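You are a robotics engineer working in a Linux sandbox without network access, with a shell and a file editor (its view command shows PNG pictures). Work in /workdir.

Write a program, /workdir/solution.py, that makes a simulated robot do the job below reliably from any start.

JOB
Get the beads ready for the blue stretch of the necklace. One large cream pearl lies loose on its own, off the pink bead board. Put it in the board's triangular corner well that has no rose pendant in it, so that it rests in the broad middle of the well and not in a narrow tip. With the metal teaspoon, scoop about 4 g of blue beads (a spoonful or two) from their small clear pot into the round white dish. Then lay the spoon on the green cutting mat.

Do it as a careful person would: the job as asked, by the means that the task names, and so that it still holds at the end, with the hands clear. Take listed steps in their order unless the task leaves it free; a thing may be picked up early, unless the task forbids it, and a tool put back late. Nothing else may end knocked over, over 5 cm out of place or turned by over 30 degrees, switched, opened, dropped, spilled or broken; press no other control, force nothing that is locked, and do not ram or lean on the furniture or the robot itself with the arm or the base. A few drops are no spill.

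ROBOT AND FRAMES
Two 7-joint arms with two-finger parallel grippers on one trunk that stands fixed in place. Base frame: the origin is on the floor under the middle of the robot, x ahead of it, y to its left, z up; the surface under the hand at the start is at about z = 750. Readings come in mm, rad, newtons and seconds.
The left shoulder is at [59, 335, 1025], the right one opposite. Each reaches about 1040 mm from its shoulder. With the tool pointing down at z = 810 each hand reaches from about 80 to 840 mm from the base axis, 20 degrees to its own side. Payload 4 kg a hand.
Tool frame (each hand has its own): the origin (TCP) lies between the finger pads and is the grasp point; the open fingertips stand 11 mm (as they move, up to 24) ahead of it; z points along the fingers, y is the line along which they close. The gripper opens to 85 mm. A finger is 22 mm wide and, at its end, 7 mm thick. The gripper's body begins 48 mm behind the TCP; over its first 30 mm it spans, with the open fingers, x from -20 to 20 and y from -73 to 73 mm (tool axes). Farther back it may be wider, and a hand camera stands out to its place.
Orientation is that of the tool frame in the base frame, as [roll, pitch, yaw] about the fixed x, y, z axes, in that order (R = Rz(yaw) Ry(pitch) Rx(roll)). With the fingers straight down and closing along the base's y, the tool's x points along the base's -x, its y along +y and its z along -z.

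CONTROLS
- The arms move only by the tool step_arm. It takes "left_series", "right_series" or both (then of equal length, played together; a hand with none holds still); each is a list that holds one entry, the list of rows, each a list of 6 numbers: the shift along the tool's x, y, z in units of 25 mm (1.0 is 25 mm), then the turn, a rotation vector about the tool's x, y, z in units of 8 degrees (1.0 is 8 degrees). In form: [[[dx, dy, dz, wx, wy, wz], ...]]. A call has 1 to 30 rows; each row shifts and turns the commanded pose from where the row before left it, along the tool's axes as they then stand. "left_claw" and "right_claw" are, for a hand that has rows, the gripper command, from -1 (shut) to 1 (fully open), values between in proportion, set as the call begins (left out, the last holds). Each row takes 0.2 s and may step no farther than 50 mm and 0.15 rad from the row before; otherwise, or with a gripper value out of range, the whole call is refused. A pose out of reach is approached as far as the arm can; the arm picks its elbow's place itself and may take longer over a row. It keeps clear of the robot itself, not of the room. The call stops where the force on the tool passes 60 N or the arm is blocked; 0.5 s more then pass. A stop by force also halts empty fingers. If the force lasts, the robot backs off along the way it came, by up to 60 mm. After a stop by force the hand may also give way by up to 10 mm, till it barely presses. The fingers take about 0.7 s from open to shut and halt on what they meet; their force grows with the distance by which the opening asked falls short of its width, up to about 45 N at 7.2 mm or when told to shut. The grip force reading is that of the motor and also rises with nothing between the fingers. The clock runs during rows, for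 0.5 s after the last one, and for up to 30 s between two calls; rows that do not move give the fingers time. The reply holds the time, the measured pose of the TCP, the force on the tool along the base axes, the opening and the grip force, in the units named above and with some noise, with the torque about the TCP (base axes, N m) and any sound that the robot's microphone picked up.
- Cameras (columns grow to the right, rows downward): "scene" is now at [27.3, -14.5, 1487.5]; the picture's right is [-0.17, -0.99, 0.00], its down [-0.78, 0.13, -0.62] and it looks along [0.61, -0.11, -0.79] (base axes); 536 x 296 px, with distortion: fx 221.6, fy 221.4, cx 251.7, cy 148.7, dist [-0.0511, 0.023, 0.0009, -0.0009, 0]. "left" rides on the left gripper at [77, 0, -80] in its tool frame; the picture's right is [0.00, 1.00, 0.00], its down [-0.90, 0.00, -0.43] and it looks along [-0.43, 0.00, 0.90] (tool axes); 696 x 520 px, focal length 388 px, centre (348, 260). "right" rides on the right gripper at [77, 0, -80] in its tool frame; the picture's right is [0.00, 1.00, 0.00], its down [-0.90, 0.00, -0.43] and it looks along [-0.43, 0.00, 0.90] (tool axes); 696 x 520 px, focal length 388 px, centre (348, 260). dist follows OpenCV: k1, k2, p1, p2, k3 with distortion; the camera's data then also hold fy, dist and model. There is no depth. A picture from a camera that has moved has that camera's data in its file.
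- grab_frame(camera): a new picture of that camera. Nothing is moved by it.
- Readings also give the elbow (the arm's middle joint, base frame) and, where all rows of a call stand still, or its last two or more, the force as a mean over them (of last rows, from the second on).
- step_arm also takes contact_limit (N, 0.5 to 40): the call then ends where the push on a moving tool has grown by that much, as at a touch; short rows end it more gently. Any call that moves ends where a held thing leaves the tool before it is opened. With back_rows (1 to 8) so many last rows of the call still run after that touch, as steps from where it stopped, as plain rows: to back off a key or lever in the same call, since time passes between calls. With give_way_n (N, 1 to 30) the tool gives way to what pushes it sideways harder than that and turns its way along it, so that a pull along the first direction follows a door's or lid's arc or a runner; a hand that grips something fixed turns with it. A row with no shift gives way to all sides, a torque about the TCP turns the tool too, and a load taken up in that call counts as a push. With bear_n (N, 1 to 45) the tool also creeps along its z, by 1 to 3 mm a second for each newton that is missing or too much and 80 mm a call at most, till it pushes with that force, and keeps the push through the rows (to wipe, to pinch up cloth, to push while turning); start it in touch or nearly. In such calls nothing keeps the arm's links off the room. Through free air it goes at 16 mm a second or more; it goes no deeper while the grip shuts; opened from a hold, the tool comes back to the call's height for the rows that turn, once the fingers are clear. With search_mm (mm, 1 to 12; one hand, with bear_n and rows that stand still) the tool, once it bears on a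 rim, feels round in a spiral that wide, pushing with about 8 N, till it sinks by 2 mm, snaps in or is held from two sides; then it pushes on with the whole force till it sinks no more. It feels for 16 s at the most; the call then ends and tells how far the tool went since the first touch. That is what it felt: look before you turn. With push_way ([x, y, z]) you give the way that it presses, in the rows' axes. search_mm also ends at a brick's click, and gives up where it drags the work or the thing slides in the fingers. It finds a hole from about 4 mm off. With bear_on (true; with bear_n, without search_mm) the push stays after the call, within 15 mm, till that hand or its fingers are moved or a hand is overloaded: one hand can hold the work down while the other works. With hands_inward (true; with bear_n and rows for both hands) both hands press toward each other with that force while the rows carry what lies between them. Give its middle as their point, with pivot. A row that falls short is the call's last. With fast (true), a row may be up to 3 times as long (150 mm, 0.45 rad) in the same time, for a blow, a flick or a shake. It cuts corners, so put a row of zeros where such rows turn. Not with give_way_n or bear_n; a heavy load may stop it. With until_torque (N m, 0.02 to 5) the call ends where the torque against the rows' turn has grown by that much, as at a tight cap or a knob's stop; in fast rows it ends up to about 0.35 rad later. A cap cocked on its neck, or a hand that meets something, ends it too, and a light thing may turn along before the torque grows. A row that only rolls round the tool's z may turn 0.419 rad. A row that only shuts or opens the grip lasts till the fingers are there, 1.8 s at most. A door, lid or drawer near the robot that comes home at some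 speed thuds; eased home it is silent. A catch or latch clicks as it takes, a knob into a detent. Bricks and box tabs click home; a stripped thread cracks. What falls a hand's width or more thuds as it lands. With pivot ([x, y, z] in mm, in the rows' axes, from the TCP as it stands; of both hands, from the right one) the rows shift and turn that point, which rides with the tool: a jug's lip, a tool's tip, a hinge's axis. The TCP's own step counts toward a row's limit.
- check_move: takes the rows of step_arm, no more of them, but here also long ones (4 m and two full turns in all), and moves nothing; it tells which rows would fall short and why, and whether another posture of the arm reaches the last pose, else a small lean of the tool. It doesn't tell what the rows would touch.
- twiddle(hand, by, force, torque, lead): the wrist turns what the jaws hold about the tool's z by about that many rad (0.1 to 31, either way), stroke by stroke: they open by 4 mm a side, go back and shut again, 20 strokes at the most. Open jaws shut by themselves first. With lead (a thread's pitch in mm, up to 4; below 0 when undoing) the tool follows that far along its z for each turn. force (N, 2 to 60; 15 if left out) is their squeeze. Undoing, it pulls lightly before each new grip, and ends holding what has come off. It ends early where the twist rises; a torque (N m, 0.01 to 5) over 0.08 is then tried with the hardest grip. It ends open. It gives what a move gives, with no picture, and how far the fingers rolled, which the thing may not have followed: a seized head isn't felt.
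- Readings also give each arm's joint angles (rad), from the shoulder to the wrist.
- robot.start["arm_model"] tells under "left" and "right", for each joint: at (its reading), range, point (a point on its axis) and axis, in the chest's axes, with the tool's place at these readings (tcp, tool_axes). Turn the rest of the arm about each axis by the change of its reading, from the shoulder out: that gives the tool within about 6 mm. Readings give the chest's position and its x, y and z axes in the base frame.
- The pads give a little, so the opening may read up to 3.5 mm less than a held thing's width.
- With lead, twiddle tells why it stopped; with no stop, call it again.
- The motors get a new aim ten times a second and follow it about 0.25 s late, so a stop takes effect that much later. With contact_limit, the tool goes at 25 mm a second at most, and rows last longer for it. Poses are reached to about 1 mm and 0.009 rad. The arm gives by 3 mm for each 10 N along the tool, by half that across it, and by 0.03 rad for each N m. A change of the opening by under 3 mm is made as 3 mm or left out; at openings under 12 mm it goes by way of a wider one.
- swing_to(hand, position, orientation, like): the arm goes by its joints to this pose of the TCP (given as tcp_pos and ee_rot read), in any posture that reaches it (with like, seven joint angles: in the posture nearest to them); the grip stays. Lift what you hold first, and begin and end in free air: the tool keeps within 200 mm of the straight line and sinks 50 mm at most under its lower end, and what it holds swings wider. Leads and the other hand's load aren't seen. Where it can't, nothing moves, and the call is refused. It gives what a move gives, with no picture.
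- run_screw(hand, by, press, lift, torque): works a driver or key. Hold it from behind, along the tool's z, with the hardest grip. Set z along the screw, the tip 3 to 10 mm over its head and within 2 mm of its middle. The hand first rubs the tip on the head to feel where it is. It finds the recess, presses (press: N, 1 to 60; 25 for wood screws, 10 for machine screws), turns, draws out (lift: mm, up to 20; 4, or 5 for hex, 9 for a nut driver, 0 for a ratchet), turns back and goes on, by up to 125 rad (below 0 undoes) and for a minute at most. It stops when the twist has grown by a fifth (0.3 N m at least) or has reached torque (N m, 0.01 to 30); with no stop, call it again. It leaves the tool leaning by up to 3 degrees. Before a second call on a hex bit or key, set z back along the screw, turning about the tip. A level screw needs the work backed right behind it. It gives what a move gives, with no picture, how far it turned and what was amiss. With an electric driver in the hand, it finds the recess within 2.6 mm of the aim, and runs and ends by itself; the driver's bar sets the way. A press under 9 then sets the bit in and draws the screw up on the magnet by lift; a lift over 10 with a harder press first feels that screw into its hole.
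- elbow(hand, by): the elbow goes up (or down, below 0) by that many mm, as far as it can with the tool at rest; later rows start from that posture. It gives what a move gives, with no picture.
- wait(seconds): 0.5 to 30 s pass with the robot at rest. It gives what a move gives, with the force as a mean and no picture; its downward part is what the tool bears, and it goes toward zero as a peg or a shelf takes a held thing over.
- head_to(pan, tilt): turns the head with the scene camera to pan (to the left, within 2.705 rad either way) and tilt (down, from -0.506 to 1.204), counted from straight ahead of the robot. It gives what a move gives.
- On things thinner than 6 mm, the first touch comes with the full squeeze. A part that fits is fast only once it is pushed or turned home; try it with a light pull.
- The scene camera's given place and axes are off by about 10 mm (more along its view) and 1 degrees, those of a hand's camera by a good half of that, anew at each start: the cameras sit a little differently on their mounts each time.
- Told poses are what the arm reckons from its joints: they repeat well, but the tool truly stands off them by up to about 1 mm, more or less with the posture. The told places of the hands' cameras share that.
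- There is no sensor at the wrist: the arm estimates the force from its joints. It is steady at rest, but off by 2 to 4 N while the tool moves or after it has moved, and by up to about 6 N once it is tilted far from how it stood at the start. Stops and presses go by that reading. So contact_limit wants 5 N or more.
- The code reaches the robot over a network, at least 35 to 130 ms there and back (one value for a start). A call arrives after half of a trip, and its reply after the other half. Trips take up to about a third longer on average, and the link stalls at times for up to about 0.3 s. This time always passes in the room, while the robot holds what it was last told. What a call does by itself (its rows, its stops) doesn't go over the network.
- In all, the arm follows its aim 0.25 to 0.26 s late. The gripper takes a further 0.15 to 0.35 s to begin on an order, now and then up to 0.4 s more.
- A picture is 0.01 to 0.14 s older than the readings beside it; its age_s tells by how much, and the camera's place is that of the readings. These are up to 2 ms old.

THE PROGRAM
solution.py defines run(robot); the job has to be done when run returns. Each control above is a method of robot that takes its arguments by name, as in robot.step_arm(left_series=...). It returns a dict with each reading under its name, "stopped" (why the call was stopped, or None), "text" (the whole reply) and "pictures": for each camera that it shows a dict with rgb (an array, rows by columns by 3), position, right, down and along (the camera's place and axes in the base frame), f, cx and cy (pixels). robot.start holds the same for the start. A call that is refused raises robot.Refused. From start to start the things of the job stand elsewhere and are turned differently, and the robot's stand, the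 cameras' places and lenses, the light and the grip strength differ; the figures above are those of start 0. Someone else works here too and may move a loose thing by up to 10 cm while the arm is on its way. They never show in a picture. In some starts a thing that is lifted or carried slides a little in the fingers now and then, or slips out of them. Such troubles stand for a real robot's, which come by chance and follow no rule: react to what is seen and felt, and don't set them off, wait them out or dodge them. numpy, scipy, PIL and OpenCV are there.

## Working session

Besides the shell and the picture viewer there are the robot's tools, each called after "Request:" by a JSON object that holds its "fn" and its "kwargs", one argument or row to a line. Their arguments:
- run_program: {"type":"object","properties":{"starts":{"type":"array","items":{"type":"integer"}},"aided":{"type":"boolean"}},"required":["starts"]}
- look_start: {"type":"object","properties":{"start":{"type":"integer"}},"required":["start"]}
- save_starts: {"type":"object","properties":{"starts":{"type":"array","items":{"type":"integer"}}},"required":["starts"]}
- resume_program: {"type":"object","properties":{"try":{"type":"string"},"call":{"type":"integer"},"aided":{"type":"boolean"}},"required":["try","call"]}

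Start 0 reads:
time: 0.0
left_tcp_pos: [509.0, 189.9, 1031.4]
left_ee_rot: [-3.142, 0.0, 3.141]
left_contact_force: [0.0, 0.0, 0.0]
left_moment: [0.0, 0.0, 0.0]
left_gripper_width: 85.1
left_gripper_force: 0.0
left_joint angles: [-0.194, 0.525, -0.826, 1.379, 0.382, 1.401, 2.515]
left_elbow: [261.0, 376.9, 1391.1]
right_tcp_pos: [463.4, -283.6, 1078.4]
right_ee_rot: [3.141, 0.0, 3.142]
right_contact_force: [0.0, 0.0, 0.0]
right_moment: [0.0, 0.0, 0.0]
right_gripper_width: 85.1
right_gripper_force: 0.1
right_joint angles: [-0.709, 0.552, -1.386, 1.464, 0.541, 1.566, 2.492]
right_elbow: [216.0, -478.0, 1386.1]
chest position: [0.1, 0.0, 1024.8]
chest axes: [[1.0, -0.0002, 0.0], [0.0002, 1.0, 0.0], [0.0, 0.0, 1.0]]
head pan, tilt: [-0.171, 0.906]
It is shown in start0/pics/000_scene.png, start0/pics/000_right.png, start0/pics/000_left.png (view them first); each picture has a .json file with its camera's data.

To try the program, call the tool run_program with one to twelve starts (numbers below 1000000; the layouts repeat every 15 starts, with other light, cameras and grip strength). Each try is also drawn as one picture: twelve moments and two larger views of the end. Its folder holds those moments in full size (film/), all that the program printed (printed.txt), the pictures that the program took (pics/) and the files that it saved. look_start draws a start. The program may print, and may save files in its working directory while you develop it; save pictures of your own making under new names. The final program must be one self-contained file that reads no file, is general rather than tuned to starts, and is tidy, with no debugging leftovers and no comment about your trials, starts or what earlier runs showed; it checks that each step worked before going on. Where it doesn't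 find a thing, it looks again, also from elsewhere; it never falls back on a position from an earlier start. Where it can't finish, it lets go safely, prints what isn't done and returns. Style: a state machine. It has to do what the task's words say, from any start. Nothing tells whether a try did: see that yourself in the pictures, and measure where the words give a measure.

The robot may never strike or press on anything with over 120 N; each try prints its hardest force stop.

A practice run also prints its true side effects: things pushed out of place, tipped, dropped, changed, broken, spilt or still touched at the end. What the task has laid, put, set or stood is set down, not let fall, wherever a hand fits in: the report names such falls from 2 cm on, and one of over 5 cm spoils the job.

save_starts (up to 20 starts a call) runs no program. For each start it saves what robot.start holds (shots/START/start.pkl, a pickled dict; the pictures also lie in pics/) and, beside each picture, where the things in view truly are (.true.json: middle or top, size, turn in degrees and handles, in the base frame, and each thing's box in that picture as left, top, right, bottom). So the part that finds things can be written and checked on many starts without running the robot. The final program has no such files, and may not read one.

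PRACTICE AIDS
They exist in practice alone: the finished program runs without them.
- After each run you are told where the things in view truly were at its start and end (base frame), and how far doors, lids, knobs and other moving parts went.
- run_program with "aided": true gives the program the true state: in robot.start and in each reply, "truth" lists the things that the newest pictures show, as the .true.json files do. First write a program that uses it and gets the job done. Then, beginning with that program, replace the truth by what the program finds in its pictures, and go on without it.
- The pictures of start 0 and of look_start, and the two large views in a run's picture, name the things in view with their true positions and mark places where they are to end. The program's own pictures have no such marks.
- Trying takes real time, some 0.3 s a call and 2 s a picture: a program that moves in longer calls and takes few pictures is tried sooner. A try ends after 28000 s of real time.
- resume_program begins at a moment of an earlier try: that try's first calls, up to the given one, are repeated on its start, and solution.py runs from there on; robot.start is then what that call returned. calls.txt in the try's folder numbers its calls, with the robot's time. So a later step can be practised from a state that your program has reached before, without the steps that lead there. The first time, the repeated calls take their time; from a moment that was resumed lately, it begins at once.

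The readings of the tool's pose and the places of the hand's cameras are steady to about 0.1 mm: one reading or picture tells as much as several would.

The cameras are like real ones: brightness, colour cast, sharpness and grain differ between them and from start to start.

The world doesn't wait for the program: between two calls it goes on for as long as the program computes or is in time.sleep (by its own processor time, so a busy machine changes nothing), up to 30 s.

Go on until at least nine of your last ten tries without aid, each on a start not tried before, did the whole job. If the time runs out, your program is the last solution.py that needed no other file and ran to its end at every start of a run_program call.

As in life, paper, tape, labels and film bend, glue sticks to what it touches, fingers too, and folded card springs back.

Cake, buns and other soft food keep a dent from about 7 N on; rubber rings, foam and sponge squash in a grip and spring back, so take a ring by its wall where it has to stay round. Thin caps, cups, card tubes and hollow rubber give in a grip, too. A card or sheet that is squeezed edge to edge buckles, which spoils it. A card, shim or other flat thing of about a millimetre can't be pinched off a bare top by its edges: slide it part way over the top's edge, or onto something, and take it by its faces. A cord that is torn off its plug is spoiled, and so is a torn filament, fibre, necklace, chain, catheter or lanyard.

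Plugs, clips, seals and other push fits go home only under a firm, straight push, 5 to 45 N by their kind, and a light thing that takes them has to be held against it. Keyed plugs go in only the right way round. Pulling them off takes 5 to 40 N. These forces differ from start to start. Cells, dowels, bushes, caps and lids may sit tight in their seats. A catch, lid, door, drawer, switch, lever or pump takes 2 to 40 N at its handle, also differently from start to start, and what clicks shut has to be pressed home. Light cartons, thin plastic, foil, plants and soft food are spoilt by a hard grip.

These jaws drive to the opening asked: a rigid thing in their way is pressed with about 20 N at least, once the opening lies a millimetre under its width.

```bash
cd /workdir && ls -laR . | head -50 && cat start0/pics/*.json && nproc && free -g && python3 -c "import numpy, scipy, cv2, PIL; print(numpy.__version__, scipy.__version__, cv2.__version__, PIL.__version__)"
```

```text
.:
total 16
drwxr-xr-x  4 agent agent 4096 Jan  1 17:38 .
drwxr-xr-x 22 root  root  4096 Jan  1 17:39 ..
drwxr-xr-x  2 agent agent 4096 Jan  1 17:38 pics
drwxr-xr-x  3 agent agent 4096 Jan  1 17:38 start0

./pics:
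total 8
drwxr-xr-x 2 agent agent 4096 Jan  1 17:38 .
drwxr-xr-x 4 agent agent 4096 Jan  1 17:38 ..

./start0:
total 12
drwxr-xr-x 3 agent agent 4096 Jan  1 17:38 .
drwxr-xr-x 4 agent agent 4096 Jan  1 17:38 ..
drwxr-xr-x 2 agent agent 4096 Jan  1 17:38 pics

./start0/pics:
total 1204
drwxr-xr-x 2 agent agent   4096 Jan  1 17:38 .
drwxr-xr-x 3 agent agent   4096 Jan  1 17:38 ..
-rw-r--r-- 1 agent agent    194 Jan  1  1970 000_left.json
-rw-r--r-- 1 agent agent 468166 Jan  1  1970 000_left.png
-rw-r--r-- 1 agent agent    196 Jan  1  1970 000_right.json
-rw-r--r-- 1 agent agent 515065 Jan  1  1970 000_right.png
-rw-r--r-- 1 agent agent    272 Jan  1  1970 000_scene.json
-rw-r--r-- 1 agent agent 221235 Jan  1  1970 000_scene.png
{"position": [432.3, 189.3, 1111.3], "right": [0.0009, 1.0, -0.0025], "down": [0.9025, 0.0004, 0.4308], "along": [0.4308, -0.0026, -0.9025], "f": 387.6, "cx": 348.0, "cy": 260.0, "age_s": 0.077}{"position": [386.5, -283.6, 1158.8], "right": [0.0011, 1.0, -0.0019], "down": [0.9024, -0.0002, 0.4308], "along": [0.4308, -0.0023, -0.9024], "f": 387.6, "cx": 348.0, "cy": 260.0, "age_s": 0.084}{"position": [27.3, -14.5, 1487.5], "right": [-0.1708, -0.9853, 0.0], "down": [-0.7754, 0.1344, -0.617], "along": [0.608, -0.1054, -0.7869], "f": 221.6, "cx": 251.7, "cy": 148.7, "fy": 221.4, "dist": [-0.0511, 0.023, 0.0009, -0.0009, 0], "model": "radial", "age_s": 0.078}2
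               total        used        free      shared  buff/cache   available
Mem:               3           0           3           0           0           3
Swap:              0           0           0
2.3.5 1.16.1 4.12.0 12.3.0
```

View /workdir/start0/pics/000_scene.png

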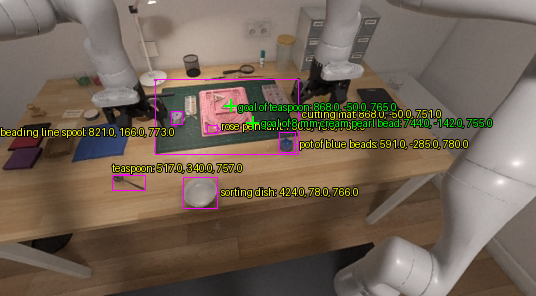

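View /workdir/start0/pics/000_right.png

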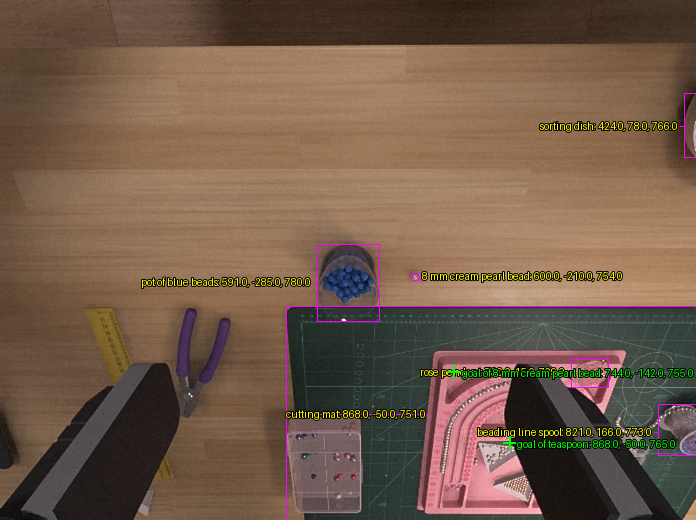

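View /workdir/start0/pics/000_left.png

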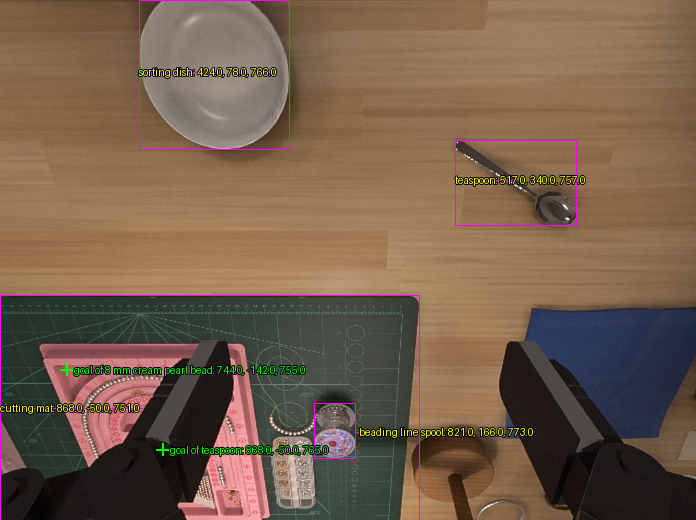

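Request:
{"fn": "save_starts", "kwargs": {
  "starts": [0,1,2,3,4,5,6,7,8,9,10,11,12,13,14,15,16,17,18,19]
}}

```text
shots/0: start.pkl, pics/000_scene.true.json, pics/000_right.true.json, pics/000_left.true.json
shots/1: start.pkl, pics/000_scene.true.json, pics/000_right.true.json, pics/000_left.true.json
shots/2: start.pkl, pics/000_scene.true.json, pics/000_right.true.json, pics/000_left.true.json
shots/3: start.pkl, pics/000_scene.true.json, pics/000_right.true.json, pics/000_left.true.json
shots/4: start.pkl, pics/000_scene.true.json, pics/000_right.true.json, pics/000_left.true.json
shots/5: start.pkl, pics/000_scene.true.json, pics/000_right.true.json, pics/000_left.true.json
shots/6: start.pkl, pics/000_scene.true.json, pics/000_right.true.json, pics/000_left.true.json
shots/7: start.pkl, pics/000_scene.true.json, pics/000_right.true.json, pics/000_left.true.json
shots/8: start.pkl, pics/000_scene.true.json, pics/000_right.true.json, pics/000_left.true.json
shots/9: start.pkl, pics/000_scene.true.json, pics/000_right.true.json, pics/000_left.true.json
shots/10: start.pkl, pics/000_scene.true.json, pics/000_right.true.json, pics/000_left.true.json
shots/11: start.pkl, pics/000_scene.true.json, pics/000_right.true.json, pics/000_left.true.json
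shots/12: start.pkl, pics/000_scene.true.json, pics/000_right.true.json, pics/000_left.true.json
shots/13: start.pkl, pics/000_scene.true.json, pics/000_right.true.json, pics/000_left.true.json
shots/14: start.pkl, pics/000_scene.true.json, pics/000_right.true.json, pics/000_left.true.json
shots/15: start.pkl, pics/000_scene.true.json, pics/000_right.true.json, pics/000_left.true.json
shots/16: start.pkl, pics/000_scene.true.json, pics/000_right.true.json, pics/000_left.true.json
shots/17: start.pkl, pics/000_scene.true.json, pics/000_right.true.json, pics/000_left.true.json
shots/18: start.pkl, pics/000_scene.true.json, pics/000_right.true.json, pics/000_left.true.json
shots/19: start.pkl, pics/000_scene.true.json, pics/000_right.true.json, pics/000_left.true.json
```

```bash
cd /workdir && ls shots/0 shots/0/pics && cat shots/0/pics/*.true.json && python3 -c "
import pickle
s=pickle.load(open('shots/0/start.pkl','rb'))
for k,v in s.items():
    if k=='pictures':
        for c,p in v.items():
            print(c,{kk:(vv if kk!='rgb' else vv.shape) for kk,vv in p.items()})
    else: print(k,repr(v))
"
```

```text
shots/0:
pics
start.pkl

shots/0/pics:
000_left.json
000_left.png
000_left.true.json
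000_right.json
000_right.png
000_right.true.json
000_scene.json
000_scene.png
000_scene.true.json
{"time_s": 0.0, "things": [{"name": "8 mm cream pearl bead", "centre": [600.0, -210.0, 754.0], "size": [8.0, 8.0, 8.0], "yaw": -90.0, "tilt": 0, "foot_top_z": [750.0, 758.0]}, {"name": "bead board corner well", "top": [744.0, -142.0, 755.0], "size": [22.0, 22.0], "yaw": -90.0}, {"name": "teaspoon", "centre": [517.0, 340.0, 757.0], "size": [140.0, 29.0, 14.0], "yaw": 59.0, "tilt": 0, "foot_top_z": [750.0, 764.0], "handles": [[507.0, 323.0, 757.0]], "box": [455, 140, 576, 225]}, {"name": "pot of blue beads", "centre": [591.0, -285.0, 780.0], "size": [62.0, 60.0, 60.0], "yaw": 110.0, "tilt": 0, "foot_top_z": [750.0, 810.0]}, {"name": "sorting dish", "centre": [424.0, 78.0, 766.0], "size": [116.0, 113.0, 31.0], "yaw": -162.0, "tilt": 0, "foot_top_z": [750.0, 781.0], "box": [139, 0, 289, 149]}, {"name": "cutting mat", "centre": [868.0, -50.0, 751.0], "size": [620.0, 450.0, 3.0], "yaw": -90.0, "tilt": 0, "foot_top_z": [750.0, 753.0], "box": [0, 295, 419, 520]}, {"name": "rose pendant", "centre": [730.0, 15.0, 769.0], "size": [44.0, 47.0, 7.0], "yaw": -90.0, "tilt": 0, "foot_top_z": [766.0, 773.0]}, {"name": "beading line spool", "centre": [821.0, 166.0, 773.0], "size": [49.0, 49.0, 40.0], "yaw": -90.0, "tilt": 0, "foot_top_z": [753.0, 793.0], "box": [314, 403, 355, 458]}]}{"time_s": 0.0, "things": [{"name": "8 mm cream pearl bead", "centre": [600.0, -210.0, 754.0], "size": [8.0, 8.0, 8.0], "yaw": -90.0, "tilt": 0, "foot_top_z": [750.0, 758.0], "box": [411, 273, 418, 280]}, {"name": "bead board corner well", "top": [744.0, -142.0, 755.0], "size": [22.0, 22.0], "yaw": -90.0}, {"name": "teaspoon", "centre": [517.0, 340.0, 757.0], "size": [140.0, 29.0, 14.0], "yaw": 59.0, "tilt": 0, "foot_top_z":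 [750.0, 764.0], "handles": [[507.0, 323.0, 757.0]]}, {"name": "pot of blue beads", "centre": [591.0, -285.0, 780.0], "size": [62.0, 60.0, 60.0], "yaw": 110.0, "tilt": 0, "foot_top_z": [750.0, 810.0], "box": [317, 244, 379, 321]}, {"name": "sorting dish", "centre": [424.0, 78.0, 766.0], "size": [116.0, 113.0, 31.0], "yaw": -162.0, "tilt": 0, "foot_top_z": [750.0, 781.0], "box": [684, 93, 696, 157]}, {"name": "cutting mat", "centre": [868.0, -50.0, 751.0], "size": [620.0, 450.0, 3.0], "yaw": -90.0, "tilt": 0, "foot_top_z": [750.0, 753.0], "box": [286, 306, 696, 520]}, {"name": "rose pendant", "centre": [730.0, 15.0, 769.0], "size": [44.0, 47.0, 7.0], "yaw": -90.0, "tilt": 0, "foot_top_z": [766.0, 773.0], "box": [571, 359, 608, 387]}, {"name": "beading line spool", "centre": [821.0, 166.0, 773.0], "size": [49.0, 49.0, 40.0], "yaw": -90.0, "tilt": 0, "foot_top_z": [753.0, 793.0], "box": [658, 404, 696, 455]}]}{"time_s": 0.0, "things": [{"name": "8 mm cream pearl bead", "centre": [600.0, -210.0, 754.0], "size": [8.0, 8.0, 8.0], "yaw": -90.0, "tilt": 0, "foot_top_z": [750.0, 758.0]}, {"name": "bead board corner well", "top": [744.0, -142.0, 755.0], "size": [22.0, 22.0], "yaw": -90.0}, {"name": "teaspoon", "centre": [517.0, 340.0, 757.0], "size": [140.0, 29.0, 14.0], "yaw": 59.0, "tilt": 0, "foot_top_z": [750.0, 764.0], "handles": [[507.0, 323.0, 757.0]], "box": [112, 175, 145, 190]}, {"name": "pot of blue beads", "centre": [591.0, -285.0, 780.0], "size": [62.0, 60.0, 60.0], "yaw": 110.0, "tilt": 0, "foot_top_z": [750.0, 810.0], "box": [279, 132, 295, 152]}, {"name": "sorting dish", "centre": [424.0, 78.0, 766.0], "size": [116.0, 113.0, 31.0], "yaw": -162.0, "tilt": 0, "foot_top_z": [750.0, 781.0], "box": [183, 177, 217, 208]}, {"name": "cutting mat", "centre": [868.0, -50.0,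 751.0], "size": [620.0, 450.0, 3.0], "yaw": -90.0, "tilt": 0, "foot_top_z": [750.0, 753.0], "box": [155, 79, 298, 154]}, {"name": "rose pendant", "centre": [730.0, 15.0, 769.0], "size": [44.0, 47.0, 7.0], "yaw": -90.0, "tilt": 0, "foot_top_z": [766.0, 773.0], "box": [207, 125, 217, 133]}, {"name": "beading line spool", "centre": [821.0, 166.0, 773.0], "size": [49.0, 49.0, 40.0], "yaw": -90.0, "tilt": 0, "foot_top_z": [753.0, 793.0], "box": [171, 111, 182, 124]}]}stopped None
text 'time: 0.0\nleft_tcp_pos: [509.0, 189.9, 1031.4]\nleft_ee_rot: [-3.142, 0.0, 3.141]\nleft_contact_force: [0.0, 0.0, 0.0]\nleft_moment: [0.0, 0.0, 0.0]\nleft_gripper_width: 85.1\nleft_gripper_force: 0.0\nleft_joint angles: [-0.194, 0.525, -0.826, 1.379, 0.382, 1.401, 2.515]\nleft_elbow: [261.0, 376.9, 1391.1]\nright_tcp_pos: [463.4, -283.6, 1078.4]\nright_ee_rot: [3.141, 0.0, 3.142]\nright_contact_force: [0.0, 0.0, 0.0]\nright_moment: [0.0, 0.0, 0.0]\nright_gripper_width: 85.1\nright_gripper_force: 0.1\nright_joint angles: [-0.709, 0.552, -1.386, 1.464, 0.541, 1.566, 2.492]\nright_elbow: [216.0, -478.0, 1386.1]\nchest position: [0.1, 0.0, 1024.8]\nchest axes: [[1.0, -0.0002, 0.0], [0.0002, 1.0, 0.0], [0.0, 0.0, 1.0]]\nhead pan, tilt: [-0.171, 0.906]'
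time 0.0
left_tcp_pos [509.0, 189.9, 1031.4]
left_ee_rot [-3.142, 0.0, 3.141]
left_contact_force [0.0, 0.0, 0.0]
left_moment [0.0, 0.0, 0.0]
left_gripper_width 85.1
left_gripper_force 0.0
left_joint angles [-0.194, 0.525, -0.826, 1.379, 0.382, 1.401, 2.515]
left_elbow [261.0, 376.9, 1391.1]
right_tcp_pos [463.4, -283.6, 1078.4]
right_ee_rot [3.141, 0.0, 3.142]
right_contact_force [0.0, 0.0, 0.0]
right_moment [0.0, 0.0, 0.0]
right_gripper_width 85.1
right_gripper_force 0.1
right_joint angles [-0.709, 0.552, -1.386, 1.464, 0.541, 1.566, 2.492]
right_elbow [216.0, -478.0, 1386.1]
chest position [0.1, 0.0, 1024.8]
chest axes [[1.0, -0.0002, 0.0], [0.0002, 1.0, 0.0], [0.0, 0.0, 1.0]]
head pan, tilt [-0.171, 0.906]
scene {'position': array([  27.3,  -14.5, 1487.5]), 'right': array([-0.1708, -0.9853,  0.    ]), 'down': array([-0.7754,  0.1344, -0.617 ]), 'along': array([ 0.608 , -0.1054, -0.7869]), 'f': 221.6, 'cx': 251.7, 'cy': 148.7, 'fy': 221.4, 'dist': array([-0.0511,  0.023 ,  0.0009, -0.0009,  0.    ]), 'model': 'radial', 'age_s': 0.078, 'rgb': (296, 536, 3)}
right {'position': array([ 386.5, -283.6, 1158.8]), 'right': array([ 0.0011,  1.    , -0.0019]), 'down': array([ 9.024e-01, -2.000e-04,  4.308e-01]), 'along': array([ 0.4308, -0.0023, -0.9024]), 'f': 387.6, 'cx': 348.0, 'cy': 260.0, 'age_s': 0.084, 'rgb': (520, 696, 3)}
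left {'position': array([ 432.3,  189.3, 1111.3]), 'right': array([ 9.0e-04,  1.0e+00, -2.5e-03]), 'down': array([9.025e-01, 4.000e-04, 4.308e-01]), 'along': array([ 0.4308, -0.0026, -0.9025]), 'f': 387.6, 'cx': 348.0, 'cy': 260.0, 'age_s': 0.077, 'rgb': (520, 696, 3)}
arm_model {'left': {'at': [-0.19373, 0.52465, -0.82484, 1.37794, 0.38188, 1.4022, 2.51572], 'range': [[-3.05433, 3.05433], [-2.19911, 2.19911], [-3.05433, 3.05433], [0.03491, 2.53073], [-3.05433, 3.05433], [-2.04204, 2.04204], [-3.05433, 3.05433]], 'point': [[60.0, 330.0, -128.4], [59.0, 335.3, 0.0], [161.1, 361.8, 182.1], [261.4, 377.1, 366.5], [424.7, 251.6, 333.9], [509.3, 190.3, 316.1], [509.1, 190.1, 148.7]], 'axis': [[0.0, 0.0, -1.0], [-0.1925, 0.9813, 0.0], [0.4915, 0.0964, 0.8655], [0.4931, 0.7884, -0.3679], [0.7987, -0.5778, -0.1678], [0.5861, 0.8103, -0.0005], [-0.0002, -0.0004, -1.0]], 'slides': [False, False, False, False, False, False, False], 'tcp': [509.1, 190.0, 6.6], 'tool_axes': [[-1.0, 0.0004, 0.0003], [0.0004, 1.0, -0.0004], [-0.0002, -0.0004, -1.0]]}, 'right': {'at': [-0.70913, 0.5517, -1.38597, 1.46468, 0.54105, 1.56486, 2.49216], 'range': [[-3.05433, 3.05433], [-2.19911, 2.19911], [-3.05433, 3.05433], [0.03491, 2.53073], [-3.05433, 3.05433], [-2.04204, 2.04204], [-3.05433, 3.05433]], 'point': [[60.0, -330.0, -128.4], [56.5, -334.1, 0.0], [136.0, -410.7, 179.2], [216.4, -478.2, 361.6], [379.2, -347.8, 363.7], [463.5, -283.7, 363.2], [463.4, -283.5, 195.7]], 'axis': [[0.0, 0.0, 1.0], [0.6512, 0.7589, 0.0], [-0.3977, 0.3413, -0.8517], [-0.5156, 0.6846, 0.5152], [-0.7968, -0.6043, 0.0056], [-0.6043, 0.7968, 0.0002], [-0.0001, -0.0003, 1.0]], 'slides': [False, False, False, False, False, False, False], 'tcp': [463.4, -283.5, 53.7], 'tool_axes': [[-1.0, 0.0005, -0.0001], [0.0005, 1.0, 0.0003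], [0.0001, 0.0003, -1.0]]}}
```

```bash
cd /workdir && cat > /tmp/list.py <<'E'
import json,pickle
for s in range(20):
    T={}
    for c in ['scene','left','right']:
        for t in json.load(open(f'shots/{s}/pics/000_{c}.true.json'))['things']:
            T.setdefault(t['name'],t)
    st=pickle.load(open(f'shots/{s}/start.pkl','rb'))
    print('==',s,'L',st['left_tcp_pos'],'R',st['right_tcp_pos'],st['head pan, tilt'],st['chest position'])
    for n,t in T.items():
        print('   ',n,t.get('centre',t.get('top')),t['size'],t['yaw'],t.get('handles',''),t.get('foot_top_z',''))
E
python3 /tmp/list.py
```

```text
== 0 L [509.0, 189.9, 1031.4] R [463.4, -283.6, 1078.4] [-0.171, 0.906] [0.1, 0.0, 1024.8]
    8 mm cream pearl bead [600.0, -210.0, 754.0] [8.0, 8.0, 8.0] -90.0  [750.0, 758.0]
    bead board corner well [744.0, -142.0, 755.0] [22.0, 22.0] -90.0  
    teaspoon [517.0, 340.0, 757.0] [140.0, 29.0, 14.0] 59.0 [[507.0, 323.0, 757.0]] [750.0, 764.0]
    pot of blue beads [591.0, -285.0, 780.0] [62.0, 60.0, 60.0] 110.0  [750.0, 810.0]
    sorting dish [424.0, 78.0, 766.0] [116.0, 113.0, 31.0] -162.0  [750.0, 781.0]
    cutting mat [868.0, -50.0, 751.0] [620.0, 450.0, 3.0] -90.0  [750.0, 753.0]
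    rose pendant [730.0, 15.0, 769.0] [44.0, 47.0, 7.0] -90.0  [766.0, 773.0]
    beading line spool [821.0, 166.0, 773.0] [49.0, 49.0, 40.0] -90.0  [753.0, 793.0]
== 1 L [476.2, 261.7, 1022.1] R [446.3, -110.2, 1084.1] [0.185, 0.857] [0.1, 0.0, 1025.0]
    8 mm cream pearl bead [600.0, -160.0, 754.0] [8.0, 8.0, 8.0] -90.0  [750.0, 758.0]
    bead board corner well [744.0, -92.0, 755.0] [22.0, 22.0] -90.0  
    teaspoon [519.0, 431.0, 757.0] [140.0, 29.0, 14.0] 120.0 [[529.0, 414.0, 757.0]] [750.0, 764.0]
    pot of blue beads [423.0, 91.0, 780.0] [62.0, 60.0, 60.0] -178.0  [750.0, 810.0]
    sorting dish [564.0, 126.0, 766.0] [116.0, 113.0, 31.0] -16.0  [750.0, 781.0]
    cutting mat [868.0, 0.0, 751.0] [620.0, 450.0, 3.0] -90.0  [750.0, 753.0]
    rose pendant [730.0, 65.0, 769.0] [44.0, 47.0, 7.0] -90.0  [766.0, 773.0]
    beading line spool [821.0, 216.0, 773.0] [49.0, 49.0, 40.0] -90.0  [753.0, 793.0]
== 2 L [479.3, 256.6, 1043.2] R [519.3, -159.8, 1035.7] [0.461, 0.962] [-0.0, -0.0, 1024.7]
    8 mm cream pearl bead [500.0, -160.0, 754.0] [8.0, 8.0, 8.0] -90.0  [750.0, 758.0]
    bead board corner well [644.0, -92.0, 755.0] [22.0, 22.0] -90.0  
    teaspoon [481.0, 440.0, 757.0] [140.0, 29.0, 14.0] 57.0 [[471.0, 424.0, 757.0]] [750.0, 764.0]
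    pot of blue beads [470.0, 74.0, 780.0] [62.0, 60.0, 60.0] 87.0  [750.0, 810.0]
    sorting dish [345.0, 124.0, 766.0] [116.0, 113.0, 31.0] -16.0  [750.0, 781.0]
    cutting mat [768.0, 0.0, 751.0] [620.0, 450.0, 3.0] -90.0  [750.0, 753.0]
    beading line spool [721.0, 216.0, 773.0] [49.0, 49.0, 40.0] -90.0  [753.0, 793.0]
    8 mm pink pearl bead [747.0, -235.0, 758.0] [8.0, 8.0, 8.0] -122.0  [752.0, 765.0]
    rose pendant [630.0, 65.0, 769.0] [44.0, 47.0, 7.0] -90.0  [766.0, 773.0]
    gold eye pin [716.0, -6.0, 756.0] [43.0, 4.0, 1.0] -90.0  [755.0, 756.0]
    8 mm purple pearl bead [750.0, -284.0, 758.0] [8.0, 8.0, 8.0] -86.0  [753.0, 764.0]
    bead design board [766.0, -7.0, 759.0] [239.0, 322.0, 13.0] -90.0  [753.0, 766.0]
    10 mm pink pearl bead [787.0, -253.0, 759.0] [10.0, 10.0, 10.0] -88.0  [752.0, 767.0]
== 3 L [512.6, 179.7, 1028.8] R [521.5, -311.4, 981.1] [0.014, 0.983] [0.0, -0.1, 1024.9]
    8 mm cream pearl bead [550.0, -260.0, 754.0] [8.0, 8.0, 8.0] -90.0  [750.0, 758.0]
    bead board corner well [694.0, -192.0, 755.0] [22.0, 22.0] -90.0  
    teaspoon [360.0, 374.0, 757.0] [140.0, 29.0, 14.0] 113.0 [[368.0, 356.0, 757.0]] [750.0, 764.0]
    pot of blue beads [415.0, -191.0, 780.0] [62.0, 60.0, 60.0] -102.0  [750.0, 810.0]
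    sorting dish [509.0, -13.0, 766.0] [116.0, 113.0, 31.0] 46.0  [750.0, 781.0]
    cutting mat [818.0, -100.0, 751.0] [620.0, 450.0, 3.0] -90.0  [750.0, 753.0]
    cream pearl bead [711.0, -162.0, 766.0] [6.0, 6.0, 6.0] 136.0  [763.0, 770.0]
    blue pearl bead [708.0, -157.0, 766.0] [6.0, 6.0, 6.0] 46.0  [762.0, 771.0]
    pliers [678.0, -538.0, 758.0] [173.0, 40.0, 16.0] -20.0 [[643.0, -517.0, 757.0]] [748.0, 767.0]
== 4 L [500.6, 210.6, 1024.6] R [482.2, -251.2, 1049.3] [-0.199, 1.018] [-0.1, -0.1, 1024.8]
    8 mm cream pearl bead [600.0, -210.0, 754.0] [8.0, 8.0, 8.0] -90.0  [750.0, 758.0]
    bead board corner well [744.0, -142.0, 755.0] [22.0, 22.0] -90.0  
    teaspoon [497.0, 356.0, 757.0] [140.0, 29.0, 14.0] -52.0 [[485.0, 371.0, 757.0]] [750.0, 764.0]
    pot of blue beads [531.0, -141.0, 780.0] [62.0, 60.0, 60.0] -44.0  [750.0, 810.0]
    sorting dish [418.0, 71.0, 766.0] [116.0, 113.0, 31.0] 177.0  [750.0, 781.0]
    cutting mat [868.0, -50.0, 751.0] [620.0, 450.0, 3.0] -90.0  [750.0, 753.0]
    rose pendant [730.0, 15.0, 769.0] [44.0, 47.0, 7.0] -90.0  [766.0, 773.0]
    beading line spool [821.0, 166.0, 773.0] [49.0, 49.0, 40.0] -90.0  [753.0, 793.0]
    pliers [728.0, -488.0, 758.0] [173.0, 40.0, 16.0] -20.0 [[693.0, -467.0, 757.0]] [748.0, 767.0]
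== 5 L [526.2, 132.5, 998.9] R [547.1, -307.2, 977.0] [-0.318, 0.883] [-0.0, 0.0, 1024.7]
    8 mm cream pearl bead [550.0, -210.0, 754.0] [8.0, 8.0, 8.0] -90.0  [750.0, 758.0]
    bead board corner well [694.0, -142.0, 755.0] [22.0, 22.0] -90.0  
    teaspoon [406.0, 266.0, 757.0] [140.0, 29.0, 14.0] -143.0 [[421.0, 278.0, 757.0]] [750.0, 764.0]
    pot of blue beads [392.0, -174.0, 780.0] [62.0, 60.0, 60.0] -34.0  [750.0, 810.0]
    sorting dish [398.0, -21.0, 766.0] [116.0, 113.0, 31.0] -89.0  [750.0, 781.0]
    cutting mat [818.0, -50.0, 751.0] [620.0, 450.0, 3.0] -90.0  [750.0, 753.0]
    rose pendant [680.0, 15.0, 769.0] [44.0, 47.0, 7.0] -90.0  [766.0, 773.0]
    pliers [678.0, -488.0, 758.0] [173.0, 40.0, 16.0] -20.0 [[643.0, -467.0, 757.0]] [748.0, 767.0]
    cream pearl bead [714.0, -116.0, 766.0] [6.0, 6.0, 6.0] -95.0  [763.0, 770.0]
    blue pearl bead [708.0, -107.0, 766.0] [6.0, 6.0, 6.0] 46.0  [762.0, 771.0]
    beading line spool [771.0, 166.0, 773.0] [49.0, 49.0, 40.0] -90.0  [753.0, 793.0]
== 6 L [486.7, 241.5, 1062.6] R [496.2, -222.3, 977.9] [0.187, 1.098] [-0.1, 0.0, 1024.9]
    8 mm cream pearl bead [550.0, -210.0, 754.0] [8.0, 8.0, 8.0] -90.0  [750.0, 758.0]
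    bead board corner well [694.0, -142.0, 755.0] [22.0, 22.0] -90.0  
    teaspoon [490.0, 416.0, 757.0] [140.0, 29.0, 14.0] -95.0 [[491.0, 435.0, 757.0]] [750.0, 764.0]
    pot of blue beads [354.0, -178.0, 780.0] [62.0, 60.0, 60.0] -50.0  [750.0, 810.0]
    sorting dish [439.0, 195.0, 766.0] [116.0, 113.0, 31.0] 10.0  [750.0, 781.0]
    cutting mat [818.0, -50.0, 751.0] [620.0, 450.0, 3.0] -90.0  [750.0, 753.0]
    rose pendant [680.0, 15.0, 769.0] [44.0, 47.0, 7.0] -90.0  [766.0, 773.0]
    pliers [678.0, -488.0, 758.0] [173.0, 40.0, 16.0] -20.0 [[643.0, -467.0, 757.0]] [748.0, 767.0]
    8 mm purple pearl bead [804.0, -349.0, 758.0] [8.0, 8.0, 8.0] -43.0  [754.0, 763.0]
    beading line spool [771.0, 166.0, 773.0] [49.0, 49.0, 40.0] -90.0  [753.0, 793.0]
    10 mm pink pearl bead [837.0, -303.0, 759.0] [10.0, 10.0, 10.0] -88.0  [752.0, 767.0]
    bead design board [816.0, -57.0, 759.0] [239.0, 322.0, 13.0] -90.0  [753.0, 766.0]
== 7 L [516.9, 167.0, 1021.8] R [508.8, -190.5, 1021.3] [0.19, 0.97] [0.1, 0.2, 1025.0]
    8 mm cream pearl bead [550.0, -210.0, 754.0] [8.0, 8.0, 8.0] -90.0  [750.0, 758.0]
    bead board corner well [694.0, -142.0, 755.0] [22.0, 22.0] -90.0  
    teaspoon [430.0, 320.0, 757.0] [140.0, 29.0, 14.0] -70.0 [[423.0, 338.0, 757.0]] [750.0, 764.0]
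    pot of blue beads [530.0, -11.0, 780.0] [62.0, 60.0, 60.0] 13.0  [750.0, 810.0]
    sorting dish [381.0, 49.0, 766.0] [116.0, 113.0, 31.0] 9.0  [750.0, 781.0]
    cutting mat [818.0, -50.0, 751.0] [620.0, 450.0, 3.0] -90.0  [750.0, 753.0]
    rose pendant [680.0, 16.0, 769.0] [44.0, 47.0, 7.0] -90.0  [766.0, 773.0]
    beading line spool [771.0, 166.0, 773.0] [49.0, 49.0, 40.0] -90.0  [753.0, 793.0]
    gold eye pin [766.0, -56.0, 756.0] [43.0, 4.0, 1.0] -90.0  [755.0, 756.0]Traceback (most recent call last):
  File "/tmp/list.py", line 10, in <module>
    print('   ',n,t.get('centre',t.get('top')),t['size'],t['yaw'],t.get('handles',''),t.get('foot_top_z',''))
                                               ~^^^^^^^^
KeyError: 'size'
```

```bash
cd /workdir && cat > /tmp/list.py <<'E'
import json,pickle
main=['8 mm cream pearl bead','bead board corner well','teaspoon','pot of blue beads','sorting dish','cutting mat']
others={}
for s in range(20):
    T={}
    for c in ['scene','left','right']:
        for t in json.load(open(f'shots/{s}/pics/000_{c}.true.json'))['things']:
            T.setdefault(t['name'],t)
    st=pickle.load(open(f'shots/{s}/start.pkl','rb'))
    g=lambda n:(T[n].get('centre',T[n].get('top')))
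    print(s,'pearl',g(main[0]),'well',g(main[1]),'spoon',g(main[2]),T[main[2]]['yaw'],'pot',g(main[3]),'dish',g(main[4]),'mat',g(main[5])[:2],T[main[5]]['yaw'])
    m=g('cutting mat')
    for n,t in T.items():
        if n not in main:
            c=t.get('centre',t.get('top'))
            others.setdefault(n,[]).append((s,[c[0]-m[0],c[1]-m[1],c[2]] if c else t,t.get('size')))
for n,v in others.items(): print(n,v[:3])
E
python3 /tmp/list.py
python3 - <<'E'
import cv2,numpy as np
for k,rng in enumerate([range(0,6),range(6,12),range(12,18)]):
    ims=[cv2.imread(f'/workdir/shots/{s}/pics/000_scene.png') for s in rng]
    ims=[cv2.resize(i,None,fx=1.5,fy=1.5,interpolation=cv2.INTER_CUBIC) for i in ims]
    cv2.imwrite(f'/tmp/scene{k}.png',np.vstack([np.hstack(ims[i:i+2]) for i in range(0,6,2)]))
E
```

```text
0 pearl [600.0, -210.0, 754.0] well [744.0, -142.0, 755.0] spoon [517.0, 340.0, 757.0] 59.0 pot [591.0, -285.0, 780.0] dish [424.0, 78.0, 766.0] mat [868.0, -50.0] -90.0
1 pearl [600.0, -160.0, 754.0] well [744.0, -92.0, 755.0] spoon [519.0, 431.0, 757.0] 120.0 pot [423.0, 91.0, 780.0] dish [564.0, 126.0, 766.0] mat [868.0, 0.0] -90.0
2 pearl [500.0, -160.0, 754.0] well [644.0, -92.0, 755.0] spoon [481.0, 440.0, 757.0] 57.0 pot [470.0, 74.0, 780.0] dish [345.0, 124.0, 766.0] mat [768.0, 0.0] -90.0
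3 pearl [550.0, -260.0, 754.0] well [694.0, -192.0, 755.0] spoon [360.0, 374.0, 757.0] 113.0 pot [415.0, -191.0, 780.0] dish [509.0, -13.0, 766.0] mat [818.0, -100.0] -90.0
4 pearl [600.0, -210.0, 754.0] well [744.0, -142.0, 755.0] spoon [497.0, 356.0, 757.0] -52.0 pot [531.0, -141.0, 780.0] dish [418.0, 71.0, 766.0] mat [868.0, -50.0] -90.0
5 pearl [550.0, -210.0, 754.0] well [694.0, -142.0, 755.0] spoon [406.0, 266.0, 757.0] -143.0 pot [392.0, -174.0, 780.0] dish [398.0, -21.0, 766.0] mat [818.0, -50.0] -90.0
6 pearl [550.0, -210.0, 754.0] well [694.0, -142.0, 755.0] spoon [490.0, 416.0, 757.0] -95.0 pot [354.0, -178.0, 780.0] dish [439.0, 195.0, 766.0] mat [818.0, -50.0] -90.0
7 pearl [550.0, -210.0, 754.0] well [694.0, -142.0, 755.0] spoon [430.0, 320.0, 757.0] -70.0 pot [530.0, -11.0, 780.0] dish [381.0, 49.0, 766.0] mat [818.0, -50.0] -90.0
8 pearl [500.0, -260.0, 754.0] well [644.0, -192.0, 755.0] spoon [436.0, 312.0, 757.0] 2.0 pot [444.0, -18.0, 780.0] dish [328.0, 134.0, 766.0] mat [768.0, -100.0] -90.0
9 pearl [500.0, -260.0, 754.0] well [644.0, -192.0, 755.0] spoon [328.0, 354.0, 757.0] -144.0 pot [342.0, -87.0, 780.0] dish [394.0, 48.0, 766.0] mat [768.0, -100.0] -90.0
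10 pearl [600.0, -160.0, 754.0] well [744.0, -92.0, 755.0] spoon [429.0, 60.0, 757.0] -100.0 pot [432.0, -181.0, 780.0] dish [566.0, 56.0, 766.0] mat [868.0, 0.0] -90.0
11 pearl [550.0, -160.0, 754.0] well [694.0, -92.0, 755.0] spoon [518.0, 366.0, 757.0] -17.0 pot [470.0, 87.0, 780.0] dish [501.0, 220.0, 766.0] mat [818.0, 0.0] -90.0
12 pearl [550.0, -210.0, 754.0] well [694.0, -142.0, 755.0] spoon [458.0, 217.0, 757.0] 172.0 pot [545.0, -22.0, 780.0] dish [517.0, 114.0, 766.0] mat [818.0, -50.0] -90.0
13 pearl [550.0, -210.0, 754.0] well [694.0, -142.0, 755.0] spoon [491.0, 348.0, 757.0] -10.0 pot [534.0, -27.0, 780.0] dish [490.0, 90.0, 766.0] mat [818.0, -50.0] -90.0
14 pearl [550.0, -160.0, 754.0] well [694.0, -92.0, 755.0] spoon [447.0, 290.0, 757.0] 169.0 pot [437.0, -37.0, 780.0] dish [522.0, 120.0, 766.0] mat [818.0, 0.0] -90.0
15 pearl [600.0, -210.0, 754.0] well [744.0, -142.0, 755.0] spoon [517.0, 340.0, 757.0] 59.0 pot [591.0, -285.0, 780.0] dish [424.0, 78.0, 766.0] mat [868.0, -50.0] -90.0
16 pearl [600.0, -160.0, 754.0] well [744.0, -92.0, 755.0] spoon [519.0, 431.0, 757.0] 120.0 pot [423.0, 91.0, 780.0] dish [564.0, 126.0, 766.0] mat [868.0, 0.0] -90.0
17 pearl [500.0, -160.0, 754.0] well [644.0, -92.0, 755.0] spoon [481.0, 440.0, 757.0] 57.0 pot [470.0, 74.0, 780.0] dish [345.0, 124.0, 766.0] mat [768.0, 0.0] -90.0
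18 pearl [550.0, -260.0, 754.0] well [694.0, -192.0, 755.0] spoon [360.0, 374.0, 757.0] 113.0 pot [415.0, -191.0, 780.0] dish [509.0, -13.0, 766.0] mat [818.0, -100.0] -90.0
19 pearl [600.0, -210.0, 754.0] well [744.0, -142.0, 755.0] spoon [497.0, 356.0, 757.0] -52.0 pot [531.0, -141.0, 780.0] dish [418.0, 71.0, 766.0] mat [868.0, -50.0] -90.0
rose pendant [(0, [-138.0, 65.0, 769.0], [44.0, 47.0, 7.0]), (1, [-138.0, 65.0, 769.0], [44.0, 47.0, 7.0]), (2, [-138.0, 65.0, 769.0], [44.0, 47.0, 7.0])]
beading line spool [(0, [-47.0, 216.0, 773.0], [49.0, 49.0, 40.0]), (1, [-47.0, 216.0, 773.0], [49.0, 49.0, 40.0]), (2, [-47.0, 216.0, 773.0], [49.0, 49.0, 40.0])]
8 mm pink pearl bead [(2, [-21.0, -235.0, 758.0], [8.0, 8.0, 8.0])]
gold eye pin [(2, [-52.0, -6.0, 756.0], [43.0, 4.0, 1.0]), (7, [-52.0, -6.0, 756.0], [43.0, 4.0, 1.0]), (8, [-52.0, -6.0, 756.0], [43.0, 4.0, 1.0])]
8 mm purple pearl bead [(2, [-18.0, -284.0, 758.0], [8.0, 8.0, 8.0]), (6, [-14.0, -299.0, 758.0], [8.0, 8.0, 8.0]), (7, [-18.0, -284.0, 758.0], [8.0, 8.0, 8.0])]
bead design board [(2, [-2.0, -7.0, 759.0], [239.0, 322.0, 13.0]), (6, [-2.0, -7.0, 759.0], [239.0, 322.0, 13.0]), (7, [-2.0, -7.0, 759.0], [239.0, 322.0, 13.0])]
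10 mm pink pearl bead [(2, [19.0, -253.0, 759.0], [10.0, 10.0, 10.0]), (6, [19.0, -253.0, 759.0], [10.0, 10.0, 10.0]), (8, [19.0, -253.0, 759.0], [10.0, 10.0, 10.0])]
cream pearl bead [(3, [-107.0, -62.0, 766.0], [6.0, 6.0, 6.0]), (5, [-104.0, -66.0, 766.0], [6.0, 6.0, 6.0]), (13, [-125.0, -15.0, 766.0], [6.0, 6.0, 6.0])]
blue pearl bead [(3, [-110.0, -57.0, 766.0], [6.0, 6.0, 6.0]), (5, [-110.0, -57.0, 766.0], [6.0, 6.0, 6.0]), (15, [-123.0, -26.0, 766.0], [6.0, 6.0, 6.0])]
pliers [(3, [-140.0, -438.0, 758.0], [173.0, 40.0, 16.0]), (4, [-140.0, -438.0, 758.0], [173.0, 40.0, 16.0]), (5, [-140.0, -438.0, 758.0], [173.0, 40.0, 16.0])]
4 mm silver ring lid [(7, [1.0, 173.0, 767.0], None), (12, [1.0, 173.0, 767.0], None), (14, [1.0, 173.0, 767.0], None)]
gold head pin [(7, [-46.0, -4.0, 756.0], [41.0, 3.0, 2.0]), (11, [-58.0, -9.0, 756.0], [38.0, 2.0, 2.0]), (13, [-62.0, 5.0, 756.0], [40.0, 2.0, 2.0])]
4 mm gold ring lid [(7, [1.0, 141.0, 767.0], None), (12, [1.0, 141.0, 767.0], None), (14, [1.0, 141.0, 767.0], None)]
5 mm silver ring lid [(7, [21.0, 174.0, 767.0], None), (12, [22.0, 174.0, 767.0], None), (14, [21.0, 174.0, 767.0], None)]
5 mm gold ring lid [(7, [22.0, 140.0, 767.0], None), (12, [22.0, 140.0, 767.0], None), (14, [22.0, 140.0, 767.0], None)]
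10 mm green pearl bead [(9, [18.0, -294.0, 759.0], [10.0, 10.0, 10.0]), (15, [26.0, -300.0, 759.0], [10.0, 10.0, 10.0]), (19, [26.0, -300.0, 759.0], [10.0, 10.0, 10.0])]
gold lobster clasp [(11, [-97.0, -24.0, 766.0], [11.0, 7.0, 2.0]), (12, [-97.0, -24.0, 766.0], [11.0, 7.0, 2.0]), (13, [-97.0, -24.0, 766.0], [11.0, 7.0, 2.0])]
inner strung pearl [(11, [-66.0, 207.0, 757.0], [6.0, 6.0, 6.0])]
microfibre cloth [(12, [-110.0, 533.0, 753.0], None), (14, [-110.0, 533.0, 753.0], None)]
bangle stand [(12, [31.0, 318.0, 808.0], [207.0, 104.0, 116.0]), (14, [31.0, 318.0, 808.0], [207.0, 104.0, 116.0])]
6 mm silver ring lid [(12, [41.0, 174.0, 767.0], None)]
tray of white pearls [(16, [25.0, -25.0, 761.0], [70.0, 60.0, 10.0])]
```

View /tmp/scene0.png

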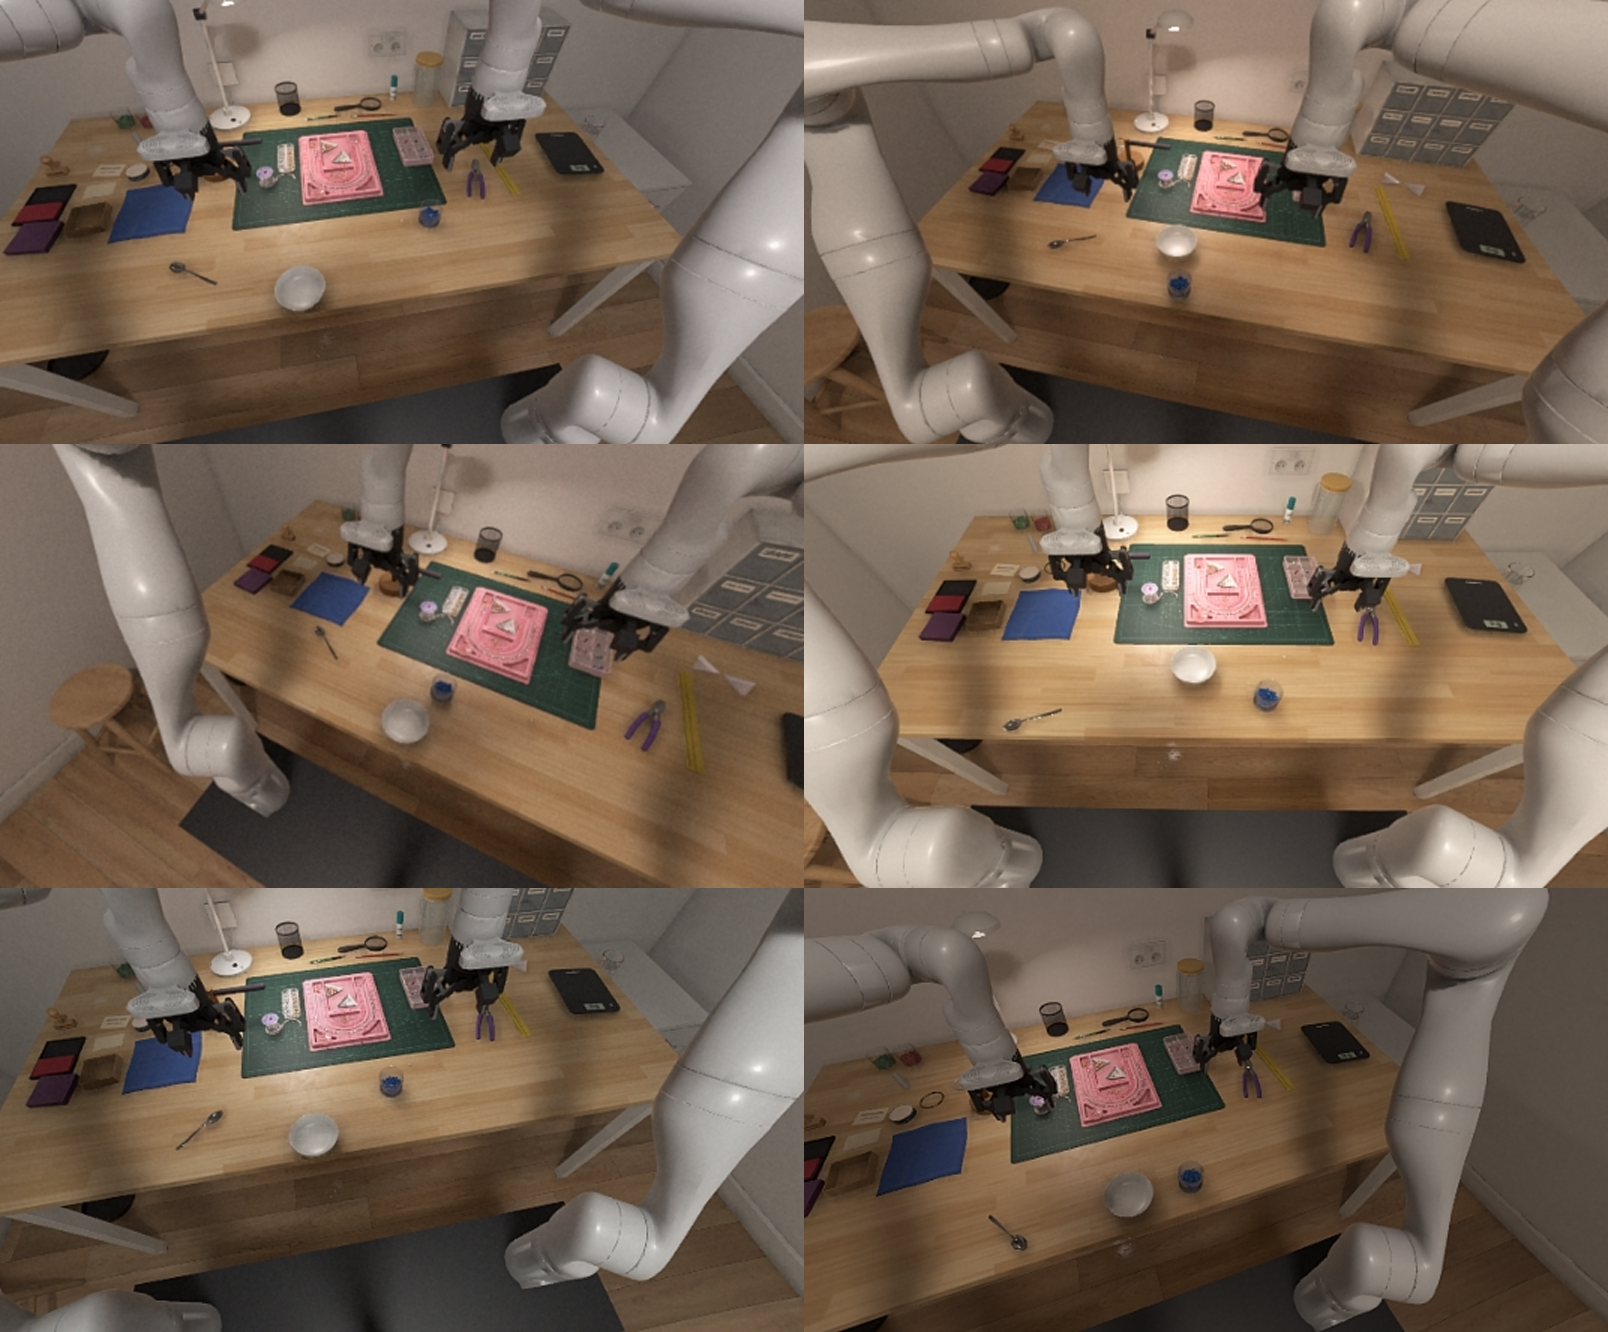

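```bash
cd /workdir && python3 - <<'E'
import cv2,numpy as np
for k,rng in enumerate([range(0,3),range(3,6),range(6,9),range(9,12),range(12,15)]):
    rows=[np.hstack([cv2.imread(f'/workdir/shots/{s}/pics/000_{c}.png') for c in ['right','left']]) for s in rng]
    cv2.imwrite(f'/tmp/hand{k}.png',np.vstack(rows))
E
```

```text
(no output)
```

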